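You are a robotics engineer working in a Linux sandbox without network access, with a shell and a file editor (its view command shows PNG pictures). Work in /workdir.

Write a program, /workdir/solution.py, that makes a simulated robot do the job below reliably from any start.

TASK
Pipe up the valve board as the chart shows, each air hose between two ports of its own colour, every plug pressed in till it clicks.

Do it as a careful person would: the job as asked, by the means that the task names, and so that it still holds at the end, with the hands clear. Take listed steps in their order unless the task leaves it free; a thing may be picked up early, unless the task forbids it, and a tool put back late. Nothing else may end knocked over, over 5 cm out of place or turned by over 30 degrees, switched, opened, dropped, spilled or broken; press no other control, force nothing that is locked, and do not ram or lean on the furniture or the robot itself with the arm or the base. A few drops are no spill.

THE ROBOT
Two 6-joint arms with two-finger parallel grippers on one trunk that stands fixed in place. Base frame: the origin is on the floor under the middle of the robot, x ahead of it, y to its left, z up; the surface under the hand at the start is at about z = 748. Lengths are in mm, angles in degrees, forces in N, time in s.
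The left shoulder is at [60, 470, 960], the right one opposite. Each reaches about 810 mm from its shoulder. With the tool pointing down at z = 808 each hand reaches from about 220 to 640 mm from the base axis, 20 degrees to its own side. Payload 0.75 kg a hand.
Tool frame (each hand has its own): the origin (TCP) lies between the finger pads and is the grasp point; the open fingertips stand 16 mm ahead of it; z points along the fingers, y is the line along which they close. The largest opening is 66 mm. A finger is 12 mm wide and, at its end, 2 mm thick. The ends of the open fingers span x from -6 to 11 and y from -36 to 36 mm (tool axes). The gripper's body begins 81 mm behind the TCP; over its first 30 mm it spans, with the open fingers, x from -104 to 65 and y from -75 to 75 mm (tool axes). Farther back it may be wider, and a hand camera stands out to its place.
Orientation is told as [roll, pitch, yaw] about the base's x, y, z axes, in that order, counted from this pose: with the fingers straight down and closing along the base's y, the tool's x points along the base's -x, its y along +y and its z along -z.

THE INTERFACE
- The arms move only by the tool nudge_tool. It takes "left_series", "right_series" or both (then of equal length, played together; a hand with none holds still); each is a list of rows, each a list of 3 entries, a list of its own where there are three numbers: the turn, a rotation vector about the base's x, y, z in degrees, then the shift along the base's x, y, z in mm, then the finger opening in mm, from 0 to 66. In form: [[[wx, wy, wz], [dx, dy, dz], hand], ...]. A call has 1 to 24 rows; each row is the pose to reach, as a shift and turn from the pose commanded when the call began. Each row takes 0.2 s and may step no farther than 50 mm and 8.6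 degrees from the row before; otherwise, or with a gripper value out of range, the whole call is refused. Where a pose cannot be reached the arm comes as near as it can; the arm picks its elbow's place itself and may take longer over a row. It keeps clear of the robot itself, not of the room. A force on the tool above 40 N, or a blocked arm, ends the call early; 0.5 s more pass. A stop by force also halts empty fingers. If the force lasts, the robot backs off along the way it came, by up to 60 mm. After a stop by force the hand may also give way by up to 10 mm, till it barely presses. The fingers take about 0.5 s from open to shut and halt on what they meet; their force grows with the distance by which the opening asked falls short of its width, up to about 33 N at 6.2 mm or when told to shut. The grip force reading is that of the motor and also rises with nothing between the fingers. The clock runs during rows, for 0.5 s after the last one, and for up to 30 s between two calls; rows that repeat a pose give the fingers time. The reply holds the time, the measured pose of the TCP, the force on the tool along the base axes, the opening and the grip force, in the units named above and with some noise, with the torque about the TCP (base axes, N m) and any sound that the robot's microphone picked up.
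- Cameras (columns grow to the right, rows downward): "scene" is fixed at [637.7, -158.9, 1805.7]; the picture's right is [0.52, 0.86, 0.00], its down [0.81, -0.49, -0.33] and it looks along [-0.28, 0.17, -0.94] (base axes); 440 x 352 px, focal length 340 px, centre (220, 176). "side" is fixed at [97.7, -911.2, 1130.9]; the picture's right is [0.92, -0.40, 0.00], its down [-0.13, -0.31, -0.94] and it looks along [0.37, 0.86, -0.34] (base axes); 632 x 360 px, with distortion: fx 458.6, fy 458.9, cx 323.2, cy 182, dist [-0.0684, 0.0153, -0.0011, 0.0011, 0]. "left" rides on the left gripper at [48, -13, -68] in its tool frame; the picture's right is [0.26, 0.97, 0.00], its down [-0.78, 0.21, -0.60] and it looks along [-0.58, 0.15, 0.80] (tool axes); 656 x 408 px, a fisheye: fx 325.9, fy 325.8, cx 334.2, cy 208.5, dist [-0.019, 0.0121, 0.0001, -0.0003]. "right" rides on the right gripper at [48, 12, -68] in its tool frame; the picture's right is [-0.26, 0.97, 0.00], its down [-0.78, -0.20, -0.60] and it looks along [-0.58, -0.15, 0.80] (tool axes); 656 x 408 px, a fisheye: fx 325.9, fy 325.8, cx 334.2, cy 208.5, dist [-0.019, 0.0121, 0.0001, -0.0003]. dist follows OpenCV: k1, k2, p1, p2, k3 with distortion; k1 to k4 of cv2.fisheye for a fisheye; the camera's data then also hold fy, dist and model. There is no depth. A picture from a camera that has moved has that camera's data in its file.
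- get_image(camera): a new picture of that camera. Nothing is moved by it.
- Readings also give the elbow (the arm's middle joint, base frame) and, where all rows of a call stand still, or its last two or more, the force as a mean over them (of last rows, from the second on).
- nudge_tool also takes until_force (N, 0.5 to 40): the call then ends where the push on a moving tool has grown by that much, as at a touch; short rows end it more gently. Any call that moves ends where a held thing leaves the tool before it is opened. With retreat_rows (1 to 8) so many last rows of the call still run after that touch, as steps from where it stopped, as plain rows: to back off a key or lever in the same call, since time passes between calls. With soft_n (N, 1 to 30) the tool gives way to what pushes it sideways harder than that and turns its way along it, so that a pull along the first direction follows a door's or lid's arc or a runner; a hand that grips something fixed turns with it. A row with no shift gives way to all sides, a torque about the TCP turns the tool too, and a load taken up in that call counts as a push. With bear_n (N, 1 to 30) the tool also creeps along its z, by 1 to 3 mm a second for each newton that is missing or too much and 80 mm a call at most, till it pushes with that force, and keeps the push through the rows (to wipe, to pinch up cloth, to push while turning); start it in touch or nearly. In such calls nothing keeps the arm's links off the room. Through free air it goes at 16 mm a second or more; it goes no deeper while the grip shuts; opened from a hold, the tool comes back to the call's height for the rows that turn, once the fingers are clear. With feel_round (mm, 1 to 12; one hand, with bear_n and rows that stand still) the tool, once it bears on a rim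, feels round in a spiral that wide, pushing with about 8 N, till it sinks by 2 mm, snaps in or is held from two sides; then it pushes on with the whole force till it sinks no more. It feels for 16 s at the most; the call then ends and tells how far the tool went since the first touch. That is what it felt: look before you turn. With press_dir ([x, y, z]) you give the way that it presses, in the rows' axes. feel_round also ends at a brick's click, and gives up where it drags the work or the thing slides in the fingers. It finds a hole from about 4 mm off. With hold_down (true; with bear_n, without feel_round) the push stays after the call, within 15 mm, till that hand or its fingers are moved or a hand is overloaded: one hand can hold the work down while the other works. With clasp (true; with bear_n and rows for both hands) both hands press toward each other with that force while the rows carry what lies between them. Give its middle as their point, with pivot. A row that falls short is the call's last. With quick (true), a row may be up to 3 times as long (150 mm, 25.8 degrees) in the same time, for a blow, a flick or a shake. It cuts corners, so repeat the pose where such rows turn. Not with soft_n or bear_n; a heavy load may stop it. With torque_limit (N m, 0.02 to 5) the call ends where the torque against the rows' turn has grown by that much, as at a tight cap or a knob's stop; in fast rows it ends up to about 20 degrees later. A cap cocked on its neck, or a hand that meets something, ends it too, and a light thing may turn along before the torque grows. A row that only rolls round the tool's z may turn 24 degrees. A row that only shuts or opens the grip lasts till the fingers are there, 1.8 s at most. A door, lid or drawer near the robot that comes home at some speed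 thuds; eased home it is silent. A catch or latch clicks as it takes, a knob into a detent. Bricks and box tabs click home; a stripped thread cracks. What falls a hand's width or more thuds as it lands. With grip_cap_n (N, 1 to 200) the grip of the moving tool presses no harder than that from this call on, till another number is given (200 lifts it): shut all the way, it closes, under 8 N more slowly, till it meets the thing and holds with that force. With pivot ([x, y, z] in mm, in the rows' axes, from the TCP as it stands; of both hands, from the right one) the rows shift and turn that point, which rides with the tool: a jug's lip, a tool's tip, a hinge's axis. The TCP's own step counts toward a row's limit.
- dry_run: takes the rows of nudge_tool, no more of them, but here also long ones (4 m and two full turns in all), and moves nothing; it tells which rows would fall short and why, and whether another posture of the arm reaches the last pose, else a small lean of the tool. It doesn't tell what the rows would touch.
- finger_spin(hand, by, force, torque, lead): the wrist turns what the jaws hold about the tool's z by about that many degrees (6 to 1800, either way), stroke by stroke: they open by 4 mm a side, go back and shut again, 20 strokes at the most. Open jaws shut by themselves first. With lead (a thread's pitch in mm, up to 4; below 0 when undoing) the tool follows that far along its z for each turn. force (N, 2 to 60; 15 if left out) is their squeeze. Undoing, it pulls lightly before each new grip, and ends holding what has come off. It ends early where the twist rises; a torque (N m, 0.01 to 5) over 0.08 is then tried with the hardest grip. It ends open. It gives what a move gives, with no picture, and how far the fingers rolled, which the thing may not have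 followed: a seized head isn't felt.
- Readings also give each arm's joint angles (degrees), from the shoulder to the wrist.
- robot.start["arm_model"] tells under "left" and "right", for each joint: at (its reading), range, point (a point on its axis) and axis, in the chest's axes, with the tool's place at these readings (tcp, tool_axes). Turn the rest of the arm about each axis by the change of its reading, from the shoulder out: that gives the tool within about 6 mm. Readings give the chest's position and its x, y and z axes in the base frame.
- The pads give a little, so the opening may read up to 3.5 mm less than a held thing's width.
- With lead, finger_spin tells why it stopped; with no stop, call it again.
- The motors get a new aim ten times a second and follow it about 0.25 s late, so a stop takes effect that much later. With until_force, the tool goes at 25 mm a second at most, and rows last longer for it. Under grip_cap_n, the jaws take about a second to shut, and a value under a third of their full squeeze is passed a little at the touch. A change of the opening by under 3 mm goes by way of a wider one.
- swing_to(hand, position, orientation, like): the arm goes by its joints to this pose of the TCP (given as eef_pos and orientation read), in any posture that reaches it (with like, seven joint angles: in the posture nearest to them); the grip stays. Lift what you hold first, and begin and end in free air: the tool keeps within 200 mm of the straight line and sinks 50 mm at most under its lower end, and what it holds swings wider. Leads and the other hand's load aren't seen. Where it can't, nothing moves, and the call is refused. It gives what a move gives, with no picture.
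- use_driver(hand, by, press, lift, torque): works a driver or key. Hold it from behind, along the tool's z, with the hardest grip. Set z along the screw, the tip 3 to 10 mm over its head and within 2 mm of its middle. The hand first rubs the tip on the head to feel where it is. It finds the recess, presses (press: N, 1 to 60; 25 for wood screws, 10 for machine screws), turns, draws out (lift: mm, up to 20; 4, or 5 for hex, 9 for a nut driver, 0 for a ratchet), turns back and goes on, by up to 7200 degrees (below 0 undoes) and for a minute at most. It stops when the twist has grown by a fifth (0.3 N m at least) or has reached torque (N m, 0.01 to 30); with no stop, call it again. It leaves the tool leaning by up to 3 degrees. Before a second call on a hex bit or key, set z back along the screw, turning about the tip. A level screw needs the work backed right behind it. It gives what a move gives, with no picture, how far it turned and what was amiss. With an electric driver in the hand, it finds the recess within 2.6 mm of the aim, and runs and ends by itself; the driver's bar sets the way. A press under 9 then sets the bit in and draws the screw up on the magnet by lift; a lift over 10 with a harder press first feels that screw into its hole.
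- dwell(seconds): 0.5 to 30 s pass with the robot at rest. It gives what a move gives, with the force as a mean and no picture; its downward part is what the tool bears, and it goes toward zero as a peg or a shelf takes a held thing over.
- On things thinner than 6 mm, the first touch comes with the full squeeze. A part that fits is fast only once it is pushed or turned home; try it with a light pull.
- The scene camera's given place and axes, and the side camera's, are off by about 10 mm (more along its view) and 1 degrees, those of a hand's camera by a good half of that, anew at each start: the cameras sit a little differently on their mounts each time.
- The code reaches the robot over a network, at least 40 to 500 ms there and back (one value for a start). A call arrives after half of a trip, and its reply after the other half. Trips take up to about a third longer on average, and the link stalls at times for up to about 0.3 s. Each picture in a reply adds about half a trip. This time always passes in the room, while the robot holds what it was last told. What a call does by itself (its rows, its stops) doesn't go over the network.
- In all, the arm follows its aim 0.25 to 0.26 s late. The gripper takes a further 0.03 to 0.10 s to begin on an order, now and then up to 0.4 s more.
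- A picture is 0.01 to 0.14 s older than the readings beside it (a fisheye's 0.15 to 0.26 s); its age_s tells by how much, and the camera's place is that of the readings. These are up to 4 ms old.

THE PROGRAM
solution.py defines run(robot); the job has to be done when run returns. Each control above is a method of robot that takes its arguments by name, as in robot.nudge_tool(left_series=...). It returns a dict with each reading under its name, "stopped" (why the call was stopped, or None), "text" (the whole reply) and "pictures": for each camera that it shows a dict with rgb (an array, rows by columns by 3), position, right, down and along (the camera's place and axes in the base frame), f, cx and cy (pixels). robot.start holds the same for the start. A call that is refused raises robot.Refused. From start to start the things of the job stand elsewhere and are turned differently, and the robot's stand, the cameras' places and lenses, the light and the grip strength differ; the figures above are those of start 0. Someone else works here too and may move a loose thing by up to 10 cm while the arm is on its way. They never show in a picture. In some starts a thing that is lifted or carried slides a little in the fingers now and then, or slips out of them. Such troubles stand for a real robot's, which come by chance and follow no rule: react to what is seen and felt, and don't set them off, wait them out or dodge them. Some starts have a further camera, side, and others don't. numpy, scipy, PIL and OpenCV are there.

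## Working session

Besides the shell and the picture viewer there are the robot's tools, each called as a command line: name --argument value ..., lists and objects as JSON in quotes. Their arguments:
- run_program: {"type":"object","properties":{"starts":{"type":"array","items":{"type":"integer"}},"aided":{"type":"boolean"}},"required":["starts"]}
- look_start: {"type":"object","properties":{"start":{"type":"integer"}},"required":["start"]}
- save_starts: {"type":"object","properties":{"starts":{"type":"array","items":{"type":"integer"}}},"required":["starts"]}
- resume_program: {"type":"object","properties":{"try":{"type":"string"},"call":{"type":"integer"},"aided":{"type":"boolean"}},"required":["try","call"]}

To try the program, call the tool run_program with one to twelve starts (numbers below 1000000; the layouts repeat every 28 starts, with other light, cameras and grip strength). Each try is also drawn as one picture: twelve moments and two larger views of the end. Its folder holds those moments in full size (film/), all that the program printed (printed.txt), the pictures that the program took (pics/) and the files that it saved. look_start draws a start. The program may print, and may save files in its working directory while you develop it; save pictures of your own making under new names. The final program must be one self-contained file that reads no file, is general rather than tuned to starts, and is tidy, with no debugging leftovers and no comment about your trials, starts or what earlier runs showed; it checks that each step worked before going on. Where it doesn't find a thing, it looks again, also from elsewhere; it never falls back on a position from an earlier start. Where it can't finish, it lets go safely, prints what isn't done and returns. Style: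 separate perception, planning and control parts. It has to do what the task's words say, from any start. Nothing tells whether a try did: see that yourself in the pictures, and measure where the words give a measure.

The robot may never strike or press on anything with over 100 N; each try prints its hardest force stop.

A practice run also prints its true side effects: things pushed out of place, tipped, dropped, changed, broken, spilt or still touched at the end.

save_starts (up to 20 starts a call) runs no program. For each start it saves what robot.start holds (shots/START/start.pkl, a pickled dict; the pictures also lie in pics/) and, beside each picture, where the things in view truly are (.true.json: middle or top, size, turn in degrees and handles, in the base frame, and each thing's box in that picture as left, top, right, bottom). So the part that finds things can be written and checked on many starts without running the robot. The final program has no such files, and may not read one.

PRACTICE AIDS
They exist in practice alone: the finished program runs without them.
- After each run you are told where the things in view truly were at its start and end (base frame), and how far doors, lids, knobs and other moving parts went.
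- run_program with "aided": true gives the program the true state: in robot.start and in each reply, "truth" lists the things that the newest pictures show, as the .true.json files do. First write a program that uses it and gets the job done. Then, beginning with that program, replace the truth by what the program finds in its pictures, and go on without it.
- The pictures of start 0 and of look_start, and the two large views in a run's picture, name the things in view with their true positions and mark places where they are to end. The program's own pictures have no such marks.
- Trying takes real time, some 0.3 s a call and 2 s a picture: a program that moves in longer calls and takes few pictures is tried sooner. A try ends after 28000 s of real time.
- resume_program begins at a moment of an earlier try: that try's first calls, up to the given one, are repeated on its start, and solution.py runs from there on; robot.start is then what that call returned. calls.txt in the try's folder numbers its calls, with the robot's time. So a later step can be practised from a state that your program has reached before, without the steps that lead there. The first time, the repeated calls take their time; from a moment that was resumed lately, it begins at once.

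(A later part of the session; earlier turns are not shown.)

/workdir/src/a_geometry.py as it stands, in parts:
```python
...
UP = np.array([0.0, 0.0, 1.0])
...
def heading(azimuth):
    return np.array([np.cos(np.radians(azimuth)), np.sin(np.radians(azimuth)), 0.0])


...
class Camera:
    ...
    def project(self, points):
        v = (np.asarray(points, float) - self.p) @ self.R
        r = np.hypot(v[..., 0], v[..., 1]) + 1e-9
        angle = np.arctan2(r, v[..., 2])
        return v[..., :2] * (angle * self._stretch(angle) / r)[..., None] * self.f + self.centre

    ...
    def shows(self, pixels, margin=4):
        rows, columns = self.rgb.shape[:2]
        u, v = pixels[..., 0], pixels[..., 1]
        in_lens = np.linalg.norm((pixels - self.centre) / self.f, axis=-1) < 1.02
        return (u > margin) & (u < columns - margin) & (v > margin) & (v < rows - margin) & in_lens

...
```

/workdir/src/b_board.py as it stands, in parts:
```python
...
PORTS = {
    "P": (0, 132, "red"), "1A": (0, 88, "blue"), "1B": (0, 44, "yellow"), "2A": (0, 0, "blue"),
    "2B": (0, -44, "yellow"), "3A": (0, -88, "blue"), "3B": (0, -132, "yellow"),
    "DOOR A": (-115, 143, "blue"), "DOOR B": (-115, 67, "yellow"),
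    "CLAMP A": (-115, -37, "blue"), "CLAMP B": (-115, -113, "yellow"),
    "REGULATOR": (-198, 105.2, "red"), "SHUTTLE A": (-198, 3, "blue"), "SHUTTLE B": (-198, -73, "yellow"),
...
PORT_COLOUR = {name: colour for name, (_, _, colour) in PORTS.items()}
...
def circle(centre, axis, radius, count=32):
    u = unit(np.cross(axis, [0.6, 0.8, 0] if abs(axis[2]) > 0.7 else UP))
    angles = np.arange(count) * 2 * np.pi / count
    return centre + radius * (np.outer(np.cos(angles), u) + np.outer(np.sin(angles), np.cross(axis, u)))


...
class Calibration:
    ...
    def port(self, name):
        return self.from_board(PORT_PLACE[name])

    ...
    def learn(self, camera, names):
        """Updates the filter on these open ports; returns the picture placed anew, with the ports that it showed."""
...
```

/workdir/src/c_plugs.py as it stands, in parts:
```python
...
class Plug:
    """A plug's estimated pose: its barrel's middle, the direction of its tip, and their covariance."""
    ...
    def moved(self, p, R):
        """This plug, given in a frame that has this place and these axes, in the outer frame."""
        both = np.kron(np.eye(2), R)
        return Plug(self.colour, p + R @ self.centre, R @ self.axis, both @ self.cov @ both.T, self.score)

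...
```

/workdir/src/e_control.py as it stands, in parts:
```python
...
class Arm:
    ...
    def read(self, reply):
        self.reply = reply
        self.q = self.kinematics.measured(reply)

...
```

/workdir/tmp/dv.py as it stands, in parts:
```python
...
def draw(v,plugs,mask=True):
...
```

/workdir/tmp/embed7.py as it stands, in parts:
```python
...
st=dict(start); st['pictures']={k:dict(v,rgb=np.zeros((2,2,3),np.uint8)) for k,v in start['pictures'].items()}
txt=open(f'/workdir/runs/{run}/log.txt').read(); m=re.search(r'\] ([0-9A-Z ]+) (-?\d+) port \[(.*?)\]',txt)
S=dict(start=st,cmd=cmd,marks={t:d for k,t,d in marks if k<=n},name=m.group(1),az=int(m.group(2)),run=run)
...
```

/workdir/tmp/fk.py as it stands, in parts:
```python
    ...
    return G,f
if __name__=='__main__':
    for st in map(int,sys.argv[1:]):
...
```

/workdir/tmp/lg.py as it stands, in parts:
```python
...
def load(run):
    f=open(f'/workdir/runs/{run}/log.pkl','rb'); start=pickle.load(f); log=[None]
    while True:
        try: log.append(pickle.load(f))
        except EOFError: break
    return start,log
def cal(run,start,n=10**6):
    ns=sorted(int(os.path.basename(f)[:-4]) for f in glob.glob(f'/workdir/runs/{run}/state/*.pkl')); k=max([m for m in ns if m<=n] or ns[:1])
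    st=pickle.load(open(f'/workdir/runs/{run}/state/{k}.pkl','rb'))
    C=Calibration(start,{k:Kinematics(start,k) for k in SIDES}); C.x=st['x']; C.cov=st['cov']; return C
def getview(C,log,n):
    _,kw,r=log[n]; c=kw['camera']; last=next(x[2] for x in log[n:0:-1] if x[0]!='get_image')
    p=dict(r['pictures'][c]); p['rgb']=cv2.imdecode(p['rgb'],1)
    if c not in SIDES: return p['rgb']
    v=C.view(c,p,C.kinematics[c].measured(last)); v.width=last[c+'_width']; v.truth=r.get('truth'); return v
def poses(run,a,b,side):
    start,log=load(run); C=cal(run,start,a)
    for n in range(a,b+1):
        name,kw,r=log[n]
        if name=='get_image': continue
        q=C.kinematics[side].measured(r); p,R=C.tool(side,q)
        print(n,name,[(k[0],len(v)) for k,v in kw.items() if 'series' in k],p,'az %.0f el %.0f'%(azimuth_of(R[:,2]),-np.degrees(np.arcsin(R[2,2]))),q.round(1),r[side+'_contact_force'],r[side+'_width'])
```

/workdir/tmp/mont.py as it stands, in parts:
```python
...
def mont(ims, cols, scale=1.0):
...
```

```bash
cd /workdir && W=150 tmp/L 011_start2 166 200; W=150 tmp/L 011_start25 323 329; W=150 tmp/L 011_start7 298 323 'reach miss'
```

```text
[166 320s] SEAT right 2A [90, 80, 20, 30]
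[166 320s] goal right [0. -5. 91.] az 89 el 36 q [36. 60. 41. 54. 52. -75.]
[166 320s] goal left [0. 125. 220.] az -90 el 35 q [16. 28. 74. 55. 69. -90.]
[171 328s] hold [3.4 5.59 8.21] [53.37 14.07] tip [25.63 9.74 24.73] score 0.12 w 12.3
[171 328s] hover 2A 90 ports ['1A', '1B', 'DOOR A', 'REGULATOR'] local [-0.82 -1.08 0.41] q [36.53 62.8 41.8 57.8 48.7 -80.03]
[173 331s] reach miss [-1.54 -3.33 -9.18] [1.08 0.33 3.1]
[174 332s] try -1.0 0.0 tip [-1.06 -0.17 -0.06]
[175 333s] push 4 tip [-0.47 -0.88 -0.64] F [-5.7, -2.2, 8.1] w 12.3 
[176 334s] push 7 tip [1.03 -5.6 -10.26] F [-0.4, -1.0, 9.2] w 12.3 
[177 336s] push 11 tip [1.59 -4.9 -11.99] F [8.9, 4.5, 16.2] w 12.3 
[178 337s] push 14 tip [1.88 -4.62 -12.14] F [11.8, 6.8, 19.4] w 12.3 
[179 338s] push 17 tip [1.48 -4.92 -12.18] F [-5.3, -4.1, 23.3] w 12.3 
[180 339s] push 17 tip [1.96 -7.19 -12.44] F [-15.6, -14.5, 26.8] w 12.3 
[181 340s] push 17 tip [4.64 -4.2 -12.13] F [15.3, 9.9, 19.1] w 12.3 
[182 341s] push 17 tip [-1.53 -4.43 -12.24] F [-16.3, -11.5, 25.0] w 12.3 
[183 342s] push 17 tip [1.42 -1.7 -12.3] F [21.3, 16.2, 19.6] w 12.3 
[184 343s] push 21 tip [1.38 -6.09 -12.44] F [-10.7, -10.1, 26.9] w 12.3 
[185 345s] TEXT ['stopped in row 2 (right hand): the force on the tool passed its limit at 40 N (the readings are from after the stop); the commanded 
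[185 345s] TROUBLE stopped in row 2 (right hand): the force on the tool passed its limit at 40 N (the readings are from after the stop); the commanded
[187 345s] SEAT right 2A [80, 90, 20]
[187 345s] goal right [4. -5. 91.] az 74 el 36 q [39. 52. 56. 54. 33. -77.]
[187 345s] goal left [-11. 125. 220.] az -85 el 55 q [23. 26. 69. 31. 70. -68.]
[188 348s] TROUBLE something holds the right arm back
[190 348s] SEAT right 2A [80, 90, 20]
[190 348s] goal right [4. -4. 91.] az 84 el 36 q [37. 57. 46. 55. 46. -82.]
[190 348s] goal left [0. 125. 220.] az -90 el 35 q [16. 28. 74. 55. 69. -90.]
[191 352s] TROUBLE something holds the right arm back
[193 352s] SEAT right 2A [80, 90, 20]
[193 352s] goal right [4. -4. 91.] az 84 el 36 q [37. 57. 46. 55. 46. -82.]
[193 352s] goal left [0. 125. 220.] az -90 el 35 q [16. 28. 74. 55. 69. -90.]
[198 358s] hold [3.34 0.55 9.17] [53.59 4.7] tip [25.84 1.91 25.77] score 0.05 w 12.3
[198 358s] hover 2A 90 ports ['DOOR A', 'REGULATOR'] local [-0.71 -1.2 0.33] q [37.04 59.61 46.29 57.58 42.95 -85.68]
[200 363s] reach miss [-4.29 -1.86 -17.68] [-2.9 -1.93 -10.48]
[323 516s] SEAT left CLAMP A [-50]
[323 516s] goal left [-122. -28. 90.] az -50 el 25 q [63. 47. 73. -109. 15. 116.]
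[325 524s] TEXT ['stopped in row 9 (left hand): the force on the tool passed its limit at 40 N (the readings are from after the stop); the commanded p
[325 524s] TROUBLE stopped in row 9 (left hand): the force on the tool passed its limit at 40 N (the readings are from after the stop); the commanded 
[327 524s] SEAT left CLAMP A [-50]
[327 524s] goal left [-122. -28. 90.] az -50 el 25 q [63. 47. 73. -109. 15. 116.]
[328 527s] TROUBLE something holds the left arm back
[298 491s] SEAT left CLAMP A [-10, -20, -30, -40]
[298 491s] goal left [-127. -35. 90.] az -9 el 34 q [70. 52. 57. -58. 55. 87.]
[304 503s] hold [-2.79 -0.09 17.01] [55.57 1.36] tip [20.3 0.28 32.84] score 0.36 w 10.8
[304 503s] hover CLAMP A -10 ports ['P', '1A', '1B', 'CLAMP A', 'CLAMP B'] local [-0.31 0.72 -0.32] q [70.55 55.7 57.45 -60.92 52.83 91.28]
[307 507s] try -1.0 0.0 tip [-0.75 0.16 0.35]
[308 508s] push 4 tip [-0.52 -0.34 0.06] F [3.1, -12.6, 8.0] w 10.8 
[309 509s] push 7 tip [-0.58 -0.28 -0.02] F [0.8, -5.7, 12.3] w 10.8 
[313 513s] try -3.2 0.0 tip [-1.57 0.84 -3.37]
[314 514s] push 4 tip [-2.29 2.46 -10.67] F [1.3, -8.0, 6.5] w 10.8 
[315 515s] push 7 tip [-2.06 1.78 -11.14] F [-3.5, -2.0, 14.6] w 10.8 
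[316 516s] push 11 tip [-2.26 1.41 -11.34] F [-7.1, 12.4, 18.3] w 10.8 
[317 517s] push 14 tip [-3.27 1.29 -12.14] F [-7.5, 15.0, 22.8] w 10.9 
[318 518s] push 17 tip [-4.95 1.43 -13.4] F [-8.6, 16.3, 23.9] w 10.9 
[319 519s] TEXT ['stopped in row 2 (left hand): the force on the tool passed its limit at 40 N (the readings are from after the stop); the commanded p
[319 519s] TROUBLE stopped in row 2 (left hand): the force on the tool passed its limit at 40 N (the readings are from after the stop); the commanded 
[321 519s] SEAT left CLAMP A [-20, -10, 0, -30]
[321 519s] goal left [-130. -31. 90.] az -21 el 34 q [69. 45. 70. -63. 41. 90.]
[322 521s] TROUBLE something holds the left arm back
```

```bash
cd /workdir && cat > tmp/v2.py <<'E'
exec(open('/workdir/tmp/lg.py').read())
poses('011_start7',318,325,'left'); poses('011_start25',324,331,'left'); poses('011_start2',184,191,'right')
ims=[]
for run,ns in (('011_start7',(304,320)),('011_start2',(171,186)),('011_start25',(326,))):
    start,log=load(run); C=cal(run,start)
    for n in ns:
        while log[n][0]!='get_image': n+=1
        v=getview(C,log,n); print(run,n,log[n][1])
        if not isinstance(v,np.ndarray): ims.append(v.rgb[...,::-1])
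        else:
            if log[n+1][1].get('camera')=='side': v=getview(C,log,n+1)
            ims.append(v[...,::-1])
cv2.imwrite('tmp/o.png',mont(ims,2,0.9))
E
python3 tmp/v2.py | cut -c1-170
```

```text
318 nudge_tool [('l', 2)] [397.06 -80.57 815.45] az -10 el 35 [ 71.2  56.6  61.1 -64.   50.5  98.4] [-8.6, 16.3, 23.9] 10.9
319 nudge_tool [('l', 2)] [397.37 -80.82 815.89] az -10 el 35 [ 71.2  56.8  60.6 -63.5  50.9  97.6] [-2.5, 1.4, 3.0] 10.9
322 nudge_tool [('l', 5)] [406.45 -87.87 900.27] az -22 el 33 [ 68.6  44.5  68.4 -62.8  41.   88.6] [6.8, -19.8, -5.5] 10.9
325 nudge_tool [('l', 4)] [406.73 -87.73 898.21] az -12 el 34 [ 70.4  49.8  58.3 -59.1  53.   89.6] [-6.6, 22.4, 0.9] 10.9
324 nudge_tool [('l', 21)] [ 512.95  -47.36 1121.58] az -30 el 14 [ 55.2  31.7  61.  -65.1  29.1  65.6] [13.3, -21.1, 1.2] 12.4
325 nudge_tool [('l', 20)] [ 411.75 -106.89 1135.79] az -49 el 5 [  61.9   25.9   73.5 -107.2   15.4  113.5] [-0.2, 5.4, -2.1] 12.4
328 nudge_tool [('l', 11)] [ 405.66 -131.71  909.03] az -50 el 23 [  63.1   44.3   74.7 -113.    15.1  119.7] [0.9, -2.3, 2.7] 12.4
331 nudge_tool [('l', 2)] [ 405.49 -131.56  904.72] az -50 el 23 [  63.1   44.6   74.7 -113.9   15.   120.5] [-4.1, 7.6, 3.9] 12.4
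184 nudge_tool [('r', 2)] [534.26  37.42 820.65] az 84 el 36 [ 36.6  62.2  48.9  61.6  41.3 -91.2] [-10.7, -10.1, 26.9] 12.3
185 nudge_tool [('r', 2)] [535.25  39.22 822.19] az 84 el 36 [ 36.6  62.7  47.4  60.7  41.9 -89.9] [7.9, 5.7, 0.5] 12.3
188 nudge_tool [('r', 7), ('l', 7)] [536.72  45.35 906.04] az 73 el 35 [ 39.2  50.8  54.9  52.9  33.7 -75.2] [19.2, 14.0, -5.1] 12.3
191 nudge_tool [('r', 9), ('l', 9)] [535.68  45.67 902.52] az 83 el 35 [ 37.   56.3  44.8  54.5  45.9 -80.9] [-8.6, -5.2, 2.7] 12.3
011_start7 304 {'camera': 'left'}
011_start7 320 {'camera': 'scene'}
011_start2 171 {'camera': 'right'}
011_start2 186 {'camera': 'scene'}
011_start25 326 {'camera': 'scene'}
```

View /workdir/tmp/o.png

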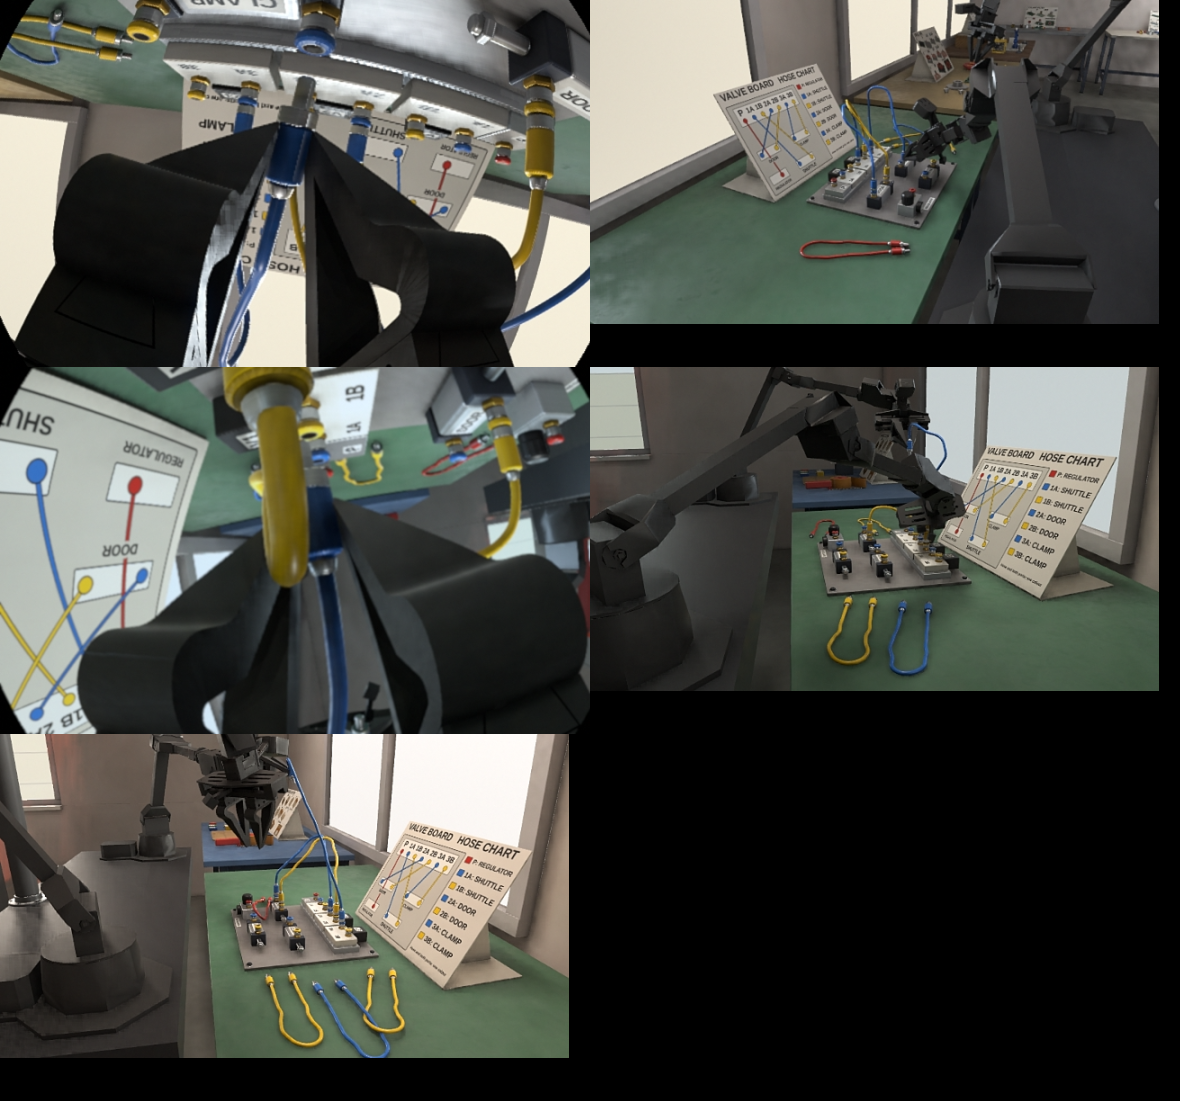

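```bash
cd /workdir && cat > tmp/ins.py <<'E'
import re,glob,sys
num=lambda s:[float(x) for x in re.findall(r'-?\d+\.?\d*(?:e-?\d+)?',s)]
for d in sorted(glob.glob(f'/workdir/runs/{sys.argv[1]}*')):
    L=open(d+'/log.txt').read().splitlines(); print('==',d.split('/')[-1]); last={}; cur=None; side=None; out=[]
    for i,l in enumerate(L):
        m=re.match(r'\[(\d+) \d+s\]\s+(\w+) ?(.*)',l)
        if not m: continue
        n,k,r=m.groups()
        if k=='SEAT': side=r[0]; name=r.split('[')[0]
        if k=='hold': h=num(r)
        if k=='hover':
            cur=dict(n=n,name=name,h=h,np=r.count(',')+1,tries=[],push=[],az=num(r.split('ports')[0])[-1]); out.append(cur)
        if k=='try' and cur: v=num(r); cur['tries'].append(v); cur['push']=[]
        if k=='push' and cur: v=num(r); cur['push'].append((v[0],v[3],'snap' in r))
    seen=set()
    for c in out:
        snap=[p[0] for p in c['push'] if p[2]]; h=c['h']
        if not snap and c['name'] in seen: continue
        seen.add(c['name']); t=c['tries'][-1] if c['tries'] else [0,0]; P=c['push']
        print('%4s %-16s az%4d hold %4.1f %4.1f %4.1f %2.0f %3.0f s%.2f w%.1f np%2d tries %2d (%4.1f,%4.1f) d4,7 %s %s'%(c['n'],c['name'],c['az'],*h[:5],h[8],h[9],c['np'],len(c['tries']),t[0],t[1],'/'.join('%.0f'%-p[1] for p in P[:2]),'snap@%d#%d'%(snap[0],[p[2] for p in P].index(True)-1) if snap else 'FAIL'))
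E
python3 tmp/ins.py 011
```

```text
== 011_start0
  84 right 2A         az  90 hold  2.0 -0.9 10.7 52   0 s0.32 w12.1 np 5 tries  1 (-1.0, 0.0) d4,7 5/6 snap@17#5
 108 left DOOR A      az -80 hold -0.0 -0.5 11.9 55   2 s0.25 w11.0 np11 tries 19 ( 1.2,-3.8) d4,7 0/0 FAIL
 227 left DOOR A      az -80 hold  0.1 -0.6 11.9 55   0 s0.27 w10.9 np11 tries  1 (-1.0, 0.0) d4,7 3/6 snap@14#2
 286 right 2B         az  80 hold  4.1 -0.3 12.3 57  -2 s0.38 w10.9 np 5 tries  1 (-1.0, 0.0) d4,7 3/6 snap@14#2
 308 left DOOR B      az -10 hold  0.5 -0.1 10.9 55  -0 s0.38 w12.5 np 7 tries  1 (-1.0, 0.0) d4,7 4/6 snap@14#2
 368 right 3A         az  90 hold  4.2 -0.3  7.3 52  -1 s0.35 w11.7 np 4 tries  2 (-3.2, 0.0) d4,7 3/5 snap@17#3
 397 left CLAMP A     az -20 hold  2.3 -0.1 11.6 55   1 s0.38 w12.5 np 6 tries  1 (-1.0, 0.0) d4,7 4/6 snap@14#2
 456 right 3B         az  90 hold  0.4 -0.7 11.5 55  -1 s0.36 w12.4 np 3 tries  1 (-1.0, 0.0) d4,7 2/5 snap@14#2
 478 left CLAMP B     az -40 hold  2.4 -0.5  9.9 54  -1 s0.47 w11.2 np 1 tries  2 (-3.2, 0.0) d4,7 2/5 snap@17#4
 547 left 1B          az -90 hold  4.1 -0.2  7.9 55  -1 s0.54 w12.4 np 1 tries  4 (-2.1,-1.9) d4,7 3/6 snap@14#2
 587 right SHUTTLE B  az  10 hold  2.4 -0.5 12.1 55  -5 s0.09 w11.0 np 4 tries  1 (-1.0, 0.0) d4,7 7/8 FAIL
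== 011_start2
  87 right 2B         az  80 hold -0.5  1.1 10.3 55  -1 s0.41 w12.6 np 8 tries  1 (-1.0, 0.0) d4,7 3/6 snap@11#1
 108 left DOOR B      az -10 hold  4.7 -0.4  9.1 53   1 s0.35 w11.7 np 8 tries  1 (-1.0, 0.0) d4,7 4/6 snap@17#3
 171 right 2A         az  90 hold  3.4  5.6  8.2 53  14 s0.12 w12.3 np 4 tries  1 (-1.0, 0.0) d4,7 1/10 FAIL
== 011_start20
  85 right 2A         az  80 hold  3.0 -0.7  8.0 58   2 s0.19 w11.4 np 6 tries  1 (-1.0, 0.0) d4,7 4/7 snap@14#2
 106 left DOOR A      az -80 hold -0.7 -0.1 11.3 55  -0 s0.11 w13.0 np10 tries  1 (-1.0, 0.0) d4,7 3/5 snap@17#3
 166 right 2B         az  90 hold  5.5 -0.7  8.3 52   1 s0.47 w12.4 np 6 tries  2 (-3.2, 0.0) d4,7 3/6 snap@17#4
 196 left DOOR B      az -10 hold  0.3  0.1 11.7 55  -1 s0.48 w12.6 np 6 tries  1 (-1.0, 0.0) d4,7 3/6 snap@14#2
 214 left DOOR B      az -10 hold -0.2  0.3 12.8 55  -1 s0.47 w12.7 np 6 tries  2 (-3.2, 0.0) d4,7 4/6 snap@21#8
 314 right 3B         az  90 hold  3.5 -1.0  8.7 54   0 s0.46 w12.3 np 6 tries  1 (-1.0, 0.0) d4,7 3/6 snap@17#4
 338 left CLAMP B     az -40 hold  3.4  0.1  9.5 53  -2 s0.52 w12.6 np 2 tries  1 (-1.0, 0.0) d4,7 4/7 snap@14#2
 356 left CLAMP B     az -40 hold  2.8  0.5 10.1 53  -2 s0.42 w11.8 np 2 tries  1 (-1.0, 0.0) d4,7 4/6 snap@14#2
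 436 right 3A         az  90 hold  3.1 -0.7  8.2 54   1 s0.02 w12.6 np 3 tries 19 ( 1.2,-3.8) d4,7 0/0 FAIL
 829 right 3A         az  90 hold  4.5  0.2  5.2 52  -2 s0.00 w11.1 np 4 tries  4 (-2.1,-1.9) d4,7 2/5 snap@17#4
 871 left CLAMP A     az -20 hold  4.3 -0.0  9.3 53   0 s0.51 w12.4 np 4 tries  1 (-1.0, 0.0) d4,7 3/6 snap@14#2
 931 left 1B          az -80 hold  1.2 -0.2 10.1 55   1 s0.23 w11.2 np 1 tries 19 ( 1.2,-3.8) d4,7 0/0 FAIL
== 011_start25
 106 right 2A         az  90 hold  4.1  0.2  9.8 52   3 s0.41 w11.7 np 6 tries  2 (-3.2, 0.0) d4,7 4/6 snap@14#2
 133 left DOOR A      az -80 hold  4.1 -0.1  8.1 53  -2 s0.45 w12.3 np 9 tries  1 (-1.0, 0.0) d4,7 3/6 snap@14#2
 216 right 2B         az  90 hold  5.0  0.5  8.0 53   0 s0.30 w12.4 np 5 tries  2 (-3.2, 0.0) d4,7 2/5 snap@14#2
 244 left DOOR B      az -10 hold  4.9  0.3  6.1 56  -3 s0.30 w10.8 np 7 tries  1 (-1.0, 0.0) d4,7 3/5 snap@14#2
 307 right 3A         az  90 hold  3.7  0.3  9.2 53  -0 s0.26 w11.8 np 5 tries  1 (-1.0, 0.0) d4,7 3/6 snap@14#2
== 011_start3
== 011_start4
  84 right 2A         az  80 hold  0.8  0.2 11.1 54  -1 s0.31 w12.8 np 6 tries  1 (-1.0, 0.0) d4,7 3/7 snap@11#1
== 011_start5
  86 right 2A         az  80 hold  0.6  0.2  9.8 55  -0 s0.37 w12.5 np 7 tries  1 (-1.0, 0.0) d4,7 5/7 snap@11#1
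 106 left DOOR A      az -80 hold  1.4  0.1 10.5 54  -0 s0.37 w11.7 np 8 tries  1 (-1.0, 0.0) d4,7 2/5 snap@17#3
 250 right 2B         az  80 hold  4.3  0.3  3.8 54   3 s0.60 w12.6 np 5 tries  2 (-3.2, 0.0) d4,7 4/7 snap@14#2
 278 left DOOR B      az -10 hold  2.7  0.5 11.6 56  -1 s0.38 w11.0 np 7 tries  3 (-2.1, 1.9) d4,7 3/5 snap@17#5
 352 right 3A         az  90 hold  3.8  0.4  8.9 54   0 s0.43 w12.3 np 3 tries  2 (-3.2, 0.0) d4,7 3/6 snap@14#2
 380 left CLAMP A     az -10 hold  0.1  0.1 11.7 56  -0 s0.40 w12.7 np 5 tries  1 (-1.0, 0.0) d4,7 3/7 snap@14#2
 440 right 3B         az  90 hold  0.8  0.1 10.3 56  -2 s0.41 w12.7 np 3 tries  1 (-1.0, 0.0) d4,7 2/6 snap@14#2
 462 left CLAMP B     az -10 hold  2.7  0.5 11.9 56  -2 s0.49 w12.3 np 4 tries  1 (-1.0, 0.0) d4,7 3/6 snap@14#2
 522 left 1B          az -90 hold  3.0  0.0  9.4 53  -1 s0.46 w12.6 np 2 tries  2 (-3.2, 0.0) d4,7 2/5 snap@17#3
 551 right SHUTTLE B  az  10 hold  0.7  0.2 10.4 55   0 s0.44 w12.4 np 3 tries  3 (-2.1, 1.9) d4,7 1/4 snap@14#2
 621 left P           az -90 hold  0.5 -0.0 10.8 54  -1 s0.32 w13.0 np 3 tries  1 (-1.0, 0.0) d4,7 3/7 snap@11#1
 642 right REGULATOR  az  40 hold  4.5 -0.3 11.1 52  -3 s0.39 w11.3 np 1 tries  1 (-1.0, 0.0) d4,7 10/11 FAIL
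== 011_start7
  86 right 2A         az  80 hold  3.4 -0.7  9.5 55   2 s0.32 w12.3 np 6 tries  2 (-3.2, 0.0) d4,7 2/5 snap@17#4
 114 left DOOR A      az -90 hold -1.7  0.4 14.3 56  -1 s0.36 w12.7 np10 tries  5 ( 1.2, 0.0) d4,7 5/7 snap@11#1
 196 right 2B         az  80 hold  3.5 -0.4 10.2 56   2 s0.59 w12.6 np 4 tries  2 (-3.2, 0.0) d4,7 4/7 snap@14#2
 223 left DOOR B      az -10 hold -0.5 -3.4 12.0 56   1 s0.04 w12.3 np 7 tries  1 (-1.0, 0.0) d4,7 2/4 snap@17#3
 283 right 3A         az  90 hold  4.3 -0.6  7.7 55  -0 s0.18 w12.1 np 3 tries  1 (-1.0, 0.0) d4,7 5/7 snap@11#1
 304 left CLAMP A     az -10 hold -2.8 -0.1 17.0 56   1 s0.36 w10.8 np 5 tries  2 (-3.2, 0.0) d4,7 11/11 FAIL
```

```bash
cd /workdir && W=110 tmp/L 011_start4 87 100 'reach miss\|goal\|TEXT'; W=110 tmp/L 011_start20 199 207 'reach miss\|goal\|TEXT';  W=110 tmp/L 011_start20 341 349 'reach miss\|goal\|TEXT'; W=110 tmp/L 011_start0 590 610 'reach miss\|goal\|TEXT';
```

```text
[87 191s] try -1.0 0.0 tip [0.28 0.45 -1.03]
[88 192s] push 4 tip [0.03 -0.03 -2.95] F [5.7, 4.6, 6.9] w 12.8 
[89 193s] push 7 tip [-0.24 -1.07 -6.67] F [-6.1, -3.1, 10.9] w 12.8 
[90 194s] push 11 tip [-0.53 -1.34 -10.66] F [1.5, 1.6, 12.3] w 12.8 heard: snap
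[91 196s] push -5 tip [1.55 2.65 -3.47] F [-8.7, -4.8, -6.9] w 12.8 
[92 197s] push -5 tip [5.58 5.83 10.67] F [8.7, 5.6, -7.6] w 12.6 heard: pop
[93 198s] push 0 tip [-0.03 1.46 3.81] F [12.1, 7.0, -6.4] w 12.6 
[94 200s] TROUBLE the plug didn't click into 2A
[96 200s] SEAT right 2A [80, 70, 90, 100]
[199 354s] try -1.0 0.0 tip [0.28 -0.33 -1.22]
[200 355s] push 4 tip [-0.51 0.11 -2.83] F [3.5, -4.3, 5.3] w 12.7 
[201 356s] push 7 tip [-1.62 0.19 -5.93] F [4.3, -5.9, 7.9] w 12.7 
[202 357s] push 11 tip [-1.67 0.26 -7.25] F [3.8, -8.2, 13.9] w 12.7 
[203 358s] push 14 tip [-2.05 0.21 -11.3] F [4.7, -8.3, 15.1] w 12.7 heard: snap
[204 359s] push -5 tip [2.16 -1.56 -6.03] F [-8.0, 13.9, -6.7] w 12.7 
[205 360s] push -5 tip [3.09 -1.78 -4.83] F [-0.2, 0.8, -11.2] w 12.7 
[206 361s] push 0 tip [3.12 -1.75 -4.44] F [2.2, -8.9, -2.0] w 12.6 
[207 364s] TROUBLE the plug didn't click into DOOR B
[341 562s] try -1.0 0.0 tip [1.1 -2.16 2.97]
[342 563s] push 4 tip [-1.2 0.74 -3.88] F [3.6, -8.2, 4.3] w 12.6 
[343 564s] push 7 tip [-1.74 0.88 -6.58] F [-1.9, 7.6, 10.3] w 12.5 
[344 566s] push 11 tip [-1.62 0.87 -7.89] F [-1.3, 0.6, 15.7] w 12.5 
[345 567s] push 14 tip [-1.93 1.37 -11.29] F [-4.3, 8.3, 17.0] w 12.5 heard: snap
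[346 568s] push -5 tip [4.05 -5.64 4.44] F [1.3, -1.9, -7.3] w 11.8 heard: pop
[347 569s] push -5 tip [4.5 -8.96 25.54] F [7.7, -16.6, -9.1] w 11.8 
[348 570s] push 0 tip [0.62 0.35 13.27] F [3.6, -6.1, -6.4] w 11.8 
[349 573s] TROUBLE the plug didn't click into CLAMP B
[590 902s] try -1.0 0.0 tip [-0.27 -0.56 -1.12]
[591 903s] push 4 tip [-0.76 -2.26 -6.55] F [0.6, 2.0, 3.2] w 11.0 
[592 904s] push 7 tip [-0.84 -2.95 -8.37] F [0.8, -3.4, 12.1] w 11.0 
[593 906s] push 11 tip [-0.29 -2.46 -8.65] F [0.3, 2.2, 16.1] w 11.0 
[594 907s] push 14 tip [-0.95 -2.44 -8.85] F [0.4, -2.1, 21.3] w 11.0 
[595 908s] push 17 tip [-1.38 -2.48 -8.88] F [0.7, -0.3, 21.1] w 11.0 
[596 909s] push 17 tip [-4.3 -2.93 -8.89] F [-4.7, -5.1, 23.0] w 11.0 
[597 910s] push 17 tip [-0.97 -5.23 -9.] F [0.1, -8.2, 23.0] w 11.0 
[598 911s] push 17 tip [-1.88 0.98 -9.01] F [1.0, 8.3, 21.2] w 11.0 
[599 912s] push 17 tip [1.09 -1.73 -9.12] F [5.7, 3.1, 18.0] w 11.0 
[600 913s] push 21 tip [-2.43 -2.17 -9.65] F [-0.2, 2.7, 22.8] w 11.0 
[601 914s] push 21 tip [-5.65 -2.82 -10.66] F [-4.9, -2.7, 25.8] w 11.0 
[602 915s] push 21 tip [-0.83 -5.81 -11.18] F [1.3, -9.1, 26.8] w 10.9 
[603 916s] push 21 tip [-2.22 2.48 -11.2] F [3.1, 11.6, 22.0] w 10.9 
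[604 917s] push 25 tip [-2.15 -1.96 -12.13] F [2.7, 2.4, 24.9] w 11.0 
[605 919s] push -5 tip [0.31 2.18 -5.96] F [0.5, -2.9, -7.7] w 11.0 
[606 920s] push -5 tip [1.38 3.94 1.49] F [-0.3, -0.8, -8.5] w 11.0 
[607 921s] push -5 tip [1.68 4.01 9.86] F [-0.2, 0.8, -8.5] w 11.0 
[608 922s] push -5 tip [1.86 3.85 18.46] F [-0.6, -0.3, -8.7] w 11.0 
[609 923s] push 0 tip [-0.42 1.09 15.2] F [2.4, 11.3, -8.8] w 11.0 
[610 925s] TROUBLE the plug didn't click into SHUTTLE B
```

```bash
cd /workdir && cat > tmp/t13.py <<'E'
exec(open('/workdir/tmp/lg.py').read())
import re
num=lambda s:[float(x) for x in re.findall(r'-?\d+\.?\d*(?:e-?\d+)?',s)]
for run in ('011_start0','011_start5','011_start20'):
    start,log=load(run); C=cal(run,start); L=open(f'runs/{run}/log.txt').read().splitlines(); print(run,'mouth',C.x[2].round(1))
    for i,l in enumerate(L):
        if 'hover' in l: port=re.search(r'hover (.*?) -?\d+ ports',l).group(1)
        if ' push ' in l and 'snap' in l:
            n=int(l[1:].split()[0]); P=[num(x.split('push')[1]) for x in L[i:i+8] if ' push ' in x][:3]; zs=[]
            for k in range(n+3,len(log)):
                t=log[k][2].get('truth') if log[k][0]=='get_image' else None
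                for x in (t['things'] if isinstance(t,dict) else t or []):
                    if 'plug' in x['name'] and np.linalg.norm(np.array(x['centre'][:2])-C.port(port)[:2])<9 and x['centre'][2]<830: zs.append((round(x['centre'][2]),x.get('tilt')))
            zs=[z for j,z in enumerate(zs) if j==0 or z!=zs[j-1]]
            print('  %4d %-10s'%(n,port),' '.join('%5.1f(%3.0f)'%(-p[3],p[6]) for p in P),zs[:7])
E
python3 tmp/t13.py; grep -c pop runs/011*/log.txt
```

```text
011_start0 mouth 796.2
    94 2A          12.3( 18)  12.3(-16)  12.0(-15) []
   234 DOOR A      11.7( 13)  11.8(-10)  11.5(-10) []
   293 2B          11.8( 14)  10.9(-12)  10.6(-11) [(805, 1), (805, 3), (805, 1), (805, 2)]
   315 DOOR B      11.7( 16)  11.2(-13)  11.0(-12) [(805, 2), (805, 3)]
   382 3A          10.4( 17)  10.1(-13)   9.8(-13) [(805, 1), (805, 2)]
   403 CLAMP A     11.6( 15)  10.2(-12)   9.4(-13) [(806, 3), (806, 2)]
   463 3B          11.4( 12)   9.0(-12)   8.5(-13) [(807, 0), (807, 2)]
   493 CLAMP B     11.2( 24)   9.0(-10)   8.4(-13) [(807, 1)]
   572 1B          11.0( 16)  10.4(-13)   9.6(-12) []
011_start5 mouth 796.0
    92 2A          12.0( 12)  11.5(-11)  10.2(-10) [(805, 0), (805, 1), (805, 2), (805, 3)]
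   113 DOOR A      12.1( 13)  10.7(-10)  10.5(-11) [(804, 1), (804, 2), (804, 3)]
   263 2B          12.1( 18)  10.8( -9)  10.1(-12) [(805, 1), (805, 3)]
   299 DOOR B      11.7( 16)  10.0(-11)   9.6(-13) [(805, 3), (805, 4)]
   365 3A          11.9( 15)  11.6(-13)  11.4(-12) [(804, 3), (804, 2)]
   387 CLAMP A     11.8( 17)  10.7(-12)  10.4(-12) [(804, 3), (804, 2)]
   447 3B          12.0( 15)  11.4(-12)  11.2(-12) []
   469 CLAMP B     12.3( 16)  11.9(-13)  11.7(-13) []
   536 1B          11.2( 19)  10.4(-14)   9.7(-13) [(805, 2)]
   570 SHUTTLE B   11.4( 12)  11.4(-13)  11.2(-13) [(804, 2)]
   627 P           11.6( 13)  10.0(-11)   9.5(-12) [(805, 1)]
011_start20 mouth 795.8
    92 2A          12.3( 16)   9.5( -7)   9.0(-13) [(806, 1), (806, 2), (806, 3), (806, 2), (806, 3), (806, 2)]
   114 DOOR A      11.9( 19)  11.3(-10)  10.5(-11) [(805, 1), (805, 0), (805, 1), (805, 0), (805, 1)]
   181 2B          11.9( 22)  11.8(-14)  11.5(-13) [(804, 2), (804, 1)]
   203 DOOR B      11.3( 15)   6.0( -7)   4.8(-11) [(827, 4), (805, 3), (805, 2), (805, 1)]
   233 DOOR B      11.7( 25)  12.0(-15)  11.4(-14) [(805, 3), (805, 2), (805, 1)]
   323 3B          12.2( 20)  11.7(-14)  11.1(-15) []
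   345 CLAMP B     11.3( 17)  -4.4( -7) -25.5( -9) []
   363 CLAMP B     11.4( 17)  11.7(-13)  11.3(-13) []
   856 3A          11.2( 20)   9.4(-10)   8.9(-12) [(806, 2), (806, 1)]
   878 CLAMP A     11.8( 16)  12.0(-15)  11.8(-15) [(803, 3)]
runs/011_start0/log.txt:0
runs/011_start2/log.txt:0
runs/011_start20/log.txt:3
runs/011_start25/log.txt:0
runs/011_start3/log.txt:0
runs/011_start4/log.txt:2
runs/011_start5/log.txt:0
runs/011_start7/log.txt:0
```

```bash
cd /workdir && cat > tmp/hv.py <<'E'
exec(open('/workdir/tmp/lg.py').read())
import re
num=lambda s:[float(x) for x in re.findall(r'-?\d+\.?\d*(?:e-?\d+)?',s)]
def hoverpic(run,n,crop=True):
    start,log=load(run); C=cal(run,start,n); v=getview(C,log,n); L=[l for l in open(f'/workdir/runs/{run}/log.txt') if l.startswith(f'[{n} ')]
    h=[num(l.split('hold')[1]) for l in L if ' hold ' in l]; plugs=[]
    if h: h=h[0]; plugs=[Plug('blue',h[:3],[np.tan(np.radians(h[3])),np.tan(np.radians(h[4])),1],score=h[8]).moved(*v.tool)]
    im=draw(v,plugs,mask=False)
    for name in PORTS:
        x=v.project(C.port(name))
        if v.shows(x): cv2.circle(im,tuple(np.round(x*8).astype(int)),12,(0,255,0),-1,cv2.LINE_AA,3)
    cv2.putText(im,f'{run[4:]} {n}',(170,290 if crop else 400),0,0.5,(0,255,0),1)
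    return im[:300,160:520] if crop else im
if __name__=='__main__':
    a=sys.argv[1:]; cv2.imwrite('/workdir/tmp/o.png',mont([hoverpic(r,int(n)) for r,n in zip(a[::2],a[1::2])],3,1.15))
E
python3 tmp/hv.py 011_start0 108 011_start0 227 011_start0 587 011_start5 642 011_start20 931 011_start7 304; W=120 tmp/L 011_start0 108 128 'goal\|TEXT' | head -16; W=200 tmp/L 011_start0 227 227;  W=200 tmp/L 011_start5 642 642
```

```text
[108 209s] hold [-0.02 -0.52 11.91] [55.03 1.99] tip [22.92 0.04 27.95] score 0.25 w 11.0
[108 209s] hover DOOR A -80 ports ['P', '1A', '1B', '2B', 'DOOR A', 'DOOR B', 'CLAMP A', 'CLAMP B', 'REGULATOR', 'SHUTTL
[110 212s] reach miss [0.45 -0.18 -1.1] [0.17 -0.22 -0.42]
[111 213s] try -1.0 0.0 tip [0.37 -0.03 0.25]
[112 214s] push 4 tip [0.21 -0.17 -0.27] F [5.2, -3.7, 6.6] w 11.0 
[113 215s] push 7 tip [-0.38 -0.24 -1.] F [7.0, -6.1, 7.7] w 11.0 
[116 218s] reach miss [-0.98 -0.56 -1.66] [-0.2 0.26 0.43]
[117 219s] try -3.2 0.0 tip [0.4 -0.56 0.31]
[118 220s] push 4 tip [-0.69 -0.83 -0.46] F [0.9, -6.3, 4.7] w 11.0 
[119 221s] push 7 tip [-0.78 -0.89 -0.4] F [1.0, -5.4, 8.7] w 11.0 
[121 223s] reach miss [0.27 -0.07 -0.37] [0.27 -0.07 -0.37]
[122 225s] try -2.1 1.9 tip [0.29 -0.84 0.17]
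[123 226s] push 4 tip [-1.69 -1.54 -1.24] F [4.2, -4.1, 5.8] w 11.0 
[124 227s] push 7 tip [-1.65 -1.22 -3.27] F [5.5, -7.7, 8.4] w 10.9 
[127 230s] reach miss [-0.95 -0.24 0.5] [0.19 0.24 -0.18]
[128 231s] try -2.1 -1.9 tip [0.38 -0.1 -0.08]
[227 337s] hold [0.07 -0.63 11.86] [55.34 0.19] tip [23.1 -0.58 27.79] score 0.27 w 10.9
[227 337s] hover DOOR A -80 ports ['P', '1A', '1B', '2B', 'DOOR A', 'DOOR B', 'CLAMP A', 'CLAMP B', 'REGULATOR', 'SHUTTLE A', 'SHUTTLE B'] local [0.03 0.2 0.33] q [31.4 30.27 109.53 93.92 40.35 -123.9
[642 965s] hold [4.54 -0.26 11.07] [52.45 -3.37] tip [26.72 -1.26 28.12] score 0.39 w 11.3
[642 965s] hover REGULATOR 40 ports ['REGULATOR'] local [-0.42 -0.44 0.38] q [73.42 43.38 80.97 -77.03 26.61 94.81]
```

View /workdir/tmp/o.png

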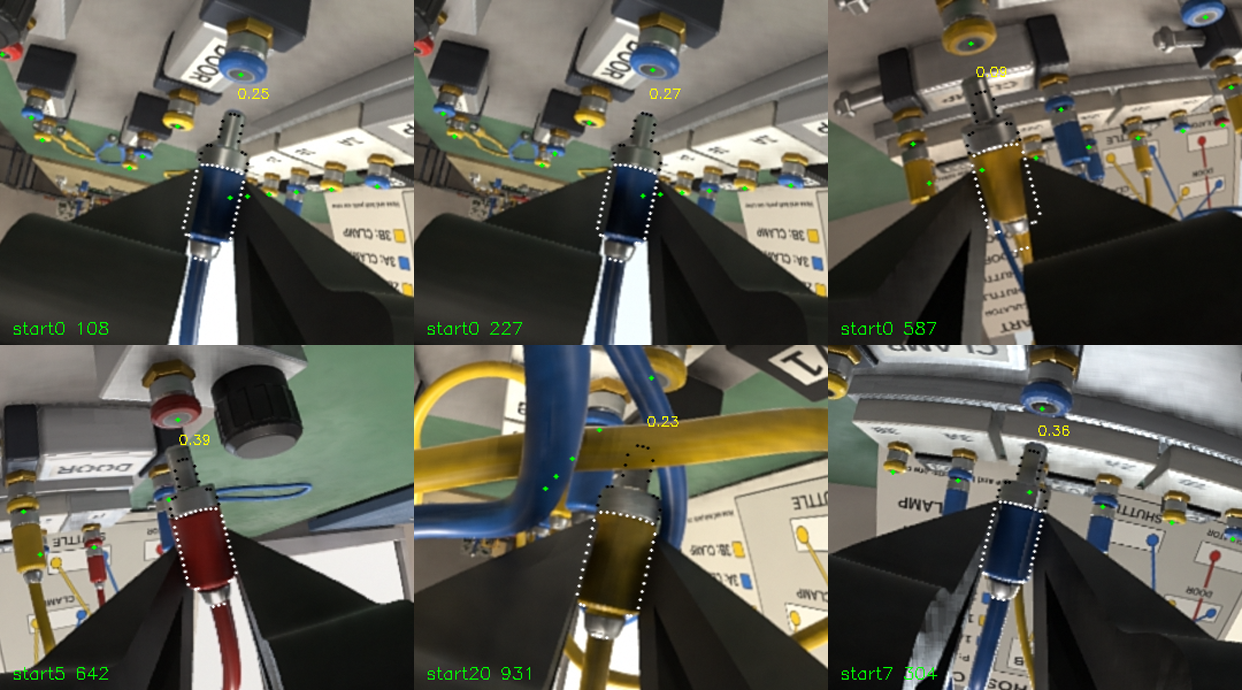

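```bash
cd /workdir && cat > tmp/t14.py <<'E'
exec(open('/workdir/tmp/lg.py').read())
import re
num=lambda s:[float(x) for x in re.findall(r'-?\d+\.?\d*(?:e-?\d+)?',s)]
things=lambda t:(t['things'] if isinstance(t,dict) else t or [])
DATA=[]
for run in sorted(os.path.basename(d) for d in glob.glob('runs/'+sys.argv[1]+'*')):
    start,log=load(run); L=open(f'runs/{run}/log.txt').read().splitlines(); C=cal(run,start)
    G=[np.array(x['centre'])-C.port(p) for l in log[-40:] if l and l[0]=='get_image' for x in things(l[2].get('truth')) for p in PORTS if 'plug' in x['name'] and np.linalg.norm(np.array(x['centre'])-C.port(p)-9*UP)<9]
    if not G: continue
    g=np.mean(G,0)*[1,1,0]; print(run,'gauge',g); seen=set()
    for i,l in enumerate(L):
        if ' hover ' in l:
            n=int(l[1:].split()[0]); port,az=re.search(r'hover (.*?) (-?\d+) ports',l).groups(); az=float(az); h=num(L[i-1].split('hold')[1])
            if port in seen: continue
            seen.add(port); C=cal(run,start,n); v=getview(C,log,n); st=pickle.load(open(f'runs/{run}/state/%d.pkl'%max(int(os.path.basename(f)[:-4]) for f in glob.glob(f'runs/{run}/state/*') if int(os.path.basename(f)[:-4])<=n),'rb'))
            v2=C.learn(v,[p for p in PORTS if p not in st['seated']]); pl=Plug(PORT_COLOUR[port],h[:3],[np.tan(np.radians(h[3])),np.tan(np.radians(h[4])),1]).moved(*v2.tool)
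            T=[x for x in things(v.truth) if 'plug' in x['name'] and np.linalg.norm(x['centre']-pl.centre)<25]
            if not T: print('  no truth',n); continue
            e=T[0]['centre']-g-pl.centre-9*pl.axis; tries=[]
            for x in L[i+1:]:
                if ' hover ' in x: break
                if ' try ' in x: tries.append(num(x.split('try')[1])[:2])
            print('  %4d %-10s %s %-6s ahead %4.1f aside %4.1f up %4.1f tilt %s | hold z %4.1f x %4.1f w %.1f| tries %d %s'%(n,port,v.side[0],pl.colour,e@heading(az),e@heading(az+90),e[2],T[0].get('tilt'),h[2],h[0],h[9],len(tries),tries[-1:]))
E
python3 tmp/t14.py 011
```

```text
011_start0 gauge [-3.35  2.85  0.  ]
  no truth 84
  no truth 108
   286 2B         r yellow ahead  1.7 aside -0.4 up -0.3 tilt 5 | hold z 12.3 x  4.1 w 10.9| tries 1 [[-1.0, 0.0]]
   308 DOOR B     l yellow ahead  0.6 aside -0.4 up -0.0 tilt 0 | hold z 10.9 x  0.5 w 12.5| tries 1 [[-1.0, 0.0]]
   368 3A         r blue   ahead  2.2 aside -0.5 up  0.0 tilt 5 | hold z  7.3 x  4.2 w 11.7| tries 2 [[-3.2, 0.0]]
   397 CLAMP A    l blue   ahead  0.7 aside -0.2 up -0.4 tilt 0 | hold z 11.6 x  2.3 w 12.5| tries 1 [[-1.0, 0.0]]
   456 3B         r yellow ahead  1.3 aside -1.2 up -0.4 tilt 2 | hold z 11.5 x  0.4 w 12.4| tries 1 [[-1.0, 0.0]]
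   478 CLAMP B    l yellow ahead  3.2 aside  1.2 up -0.1 tilt 3 | hold z  9.9 x  2.4 w 11.2| tries 2 [[-3.2, 0.0]]
  no truth 547
  no truth 587
011_start20 gauge [-3.74  1.99  0.  ]
    85 2A         r blue   ahead  1.0 aside -0.9 up -0.4 tilt 4 | hold z  8.0 x  3.0 w 11.4| tries 1 [[-1.0, 0.0]]
   106 DOOR A     l blue   ahead  2.1 aside -0.5 up -0.3 tilt 2 | hold z 11.3 x -0.7 w 13.0| tries 1 [[-1.0, 0.0]]
   166 2B         r yellow ahead  0.9 aside -0.6 up -0.5 tilt 4 | hold z  8.3 x  5.5 w 12.4| tries 2 [[-3.2, 0.0]]
   196 DOOR B     l yellow ahead  0.5 aside -0.7 up -0.2 tilt 1 | hold z 11.7 x  0.3 w 12.6| tries 1 [[-1.0, 0.0]]
  no truth 314
  no truth 338
   436 3A         r blue   ahead  1.0 aside -0.1 up -0.3 tilt 5 | hold z  8.2 x  3.1 w 12.6| tries 19 [[1.2, -3.8]]
   871 CLAMP A    l blue   ahead  1.7 aside  0.1 up -0.0 tilt 2 | hold z  9.3 x  4.3 w 12.4| tries 1 [[-1.0, 0.0]]
   931 1B         l yellow ahead  0.5 aside  0.3 up  0.0 tilt 4 | hold z 10.1 x  1.2 w 11.2| tries 19 [[1.2, -3.8]]
011_start25 gauge [1.91 4.54 0.  ]
  no truth 106
  no truth 133
   216 2B         r yellow ahead  2.7 aside -0.7 up -0.6 tilt 1 | hold z  8.0 x  5.0 w 12.4| tries 2 [[-3.2, 0.0]]
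   244 DOOR B     l yellow ahead -0.7 aside -1.0 up -0.6 tilt 2 | hold z  6.1 x  4.9 w 10.8| tries 1 [[-1.0, 0.0]]
   307 3A         r blue   ahead  1.7 aside -1.0 up -0.3 tilt 0 | hold z  9.2 x  3.7 w 11.8| tries 1 [[-1.0, 0.0]]
011_start4 gauge [ 0.9 -6.4  0. ]
    84 2A         r blue   ahead 11.3 aside -1.6 up -1.6 tilt 1 | hold z 11.1 x  0.8 w 12.8| tries 1 [[-1.0, 0.0]]
011_start5 gauge [ 1.82 -2.86  0.  ]
    86 2A         r blue   ahead  1.6 aside -0.1 up -0.2 tilt 1 | hold z  9.8 x  0.6 w 12.5| tries 1 [[-1.0, 0.0]]
   106 DOOR A     l blue   ahead  1.4 aside  0.3 up  0.3 tilt 4 | hold z 10.5 x  1.4 w 11.7| tries 1 [[-1.0, 0.0]]
   250 2B         r yellow ahead  3.3 aside -0.6 up  0.3 tilt 4 | hold z  3.8 x  4.3 w 12.6| tries 2 [[-3.2, 0.0]]
   278 DOOR B     l yellow ahead  0.1 aside -0.1 up -0.0 tilt 2 | hold z 11.6 x  2.7 w 11.0| tries 3 [[-2.1, 1.9]]
   352 3A         r blue   ahead  1.9 aside -0.6 up  0.1 tilt 3 | hold z  8.9 x  3.8 w 12.3| tries 2 [[-3.2, 0.0]]
   380 CLAMP A    l blue   ahead  0.7 aside  0.1 up -0.4 tilt 1 | hold z 11.7 x  0.1 w 12.7| tries 1 [[-1.0, 0.0]]
  no truth 440
  no truth 462
   522 1B         l yellow ahead  2.2 aside  0.6 up -0.7 tilt 4 | hold z  9.4 x  3.0 w 12.6| tries 2 [[-3.2, 0.0]]
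   551 SHUTTLE B  r yellow ahead  1.6 aside -0.9 up -0.5 tilt 2 | hold z 10.4 x  0.7 w 12.4| tries 3 [[-2.1, 1.9]]
   621 P          l red    ahead  1.8 aside  0.3 up -0.8 tilt 4 | hold z 10.8 x  0.5 w 13.0| tries 1 [[-1.0, 0.0]]
   642 REGULATOR  r red    ahead -6.5 aside -0.0 up -0.8 tilt 16 | hold z 11.1 x  4.5 w 11.3| tries 1 [[-1.0, 0.0]]
011_start7 gauge [-1.88 -1.56  0.  ]
  no truth 86
  no truth 114
   196 2B         r yellow ahead  2.2 aside -0.5 up  2.1 tilt 4 | hold z 10.2 x  3.5 w 12.6| tries 2 [[-3.2, 0.0]]
   223 DOOR B     l yellow ahead  0.9 aside  3.9 up  1.2 tilt 3 | hold z 12.0 x -0.5 w 12.3| tries 1 [[-1.0, 0.0]]
   283 3A         r blue   ahead  1.0 aside  0.4 up  1.8 tilt 1 | hold z  7.7 x  4.3 w 12.1| tries 1 [[-1.0, 0.0]]
   304 CLAMP A    l blue   ahead -2.5 aside  0.1 up  1.4 tilt 9 | hold z 17.0 x -2.8 w 10.8| tries 2 [[-3.2, 0.0]]
```

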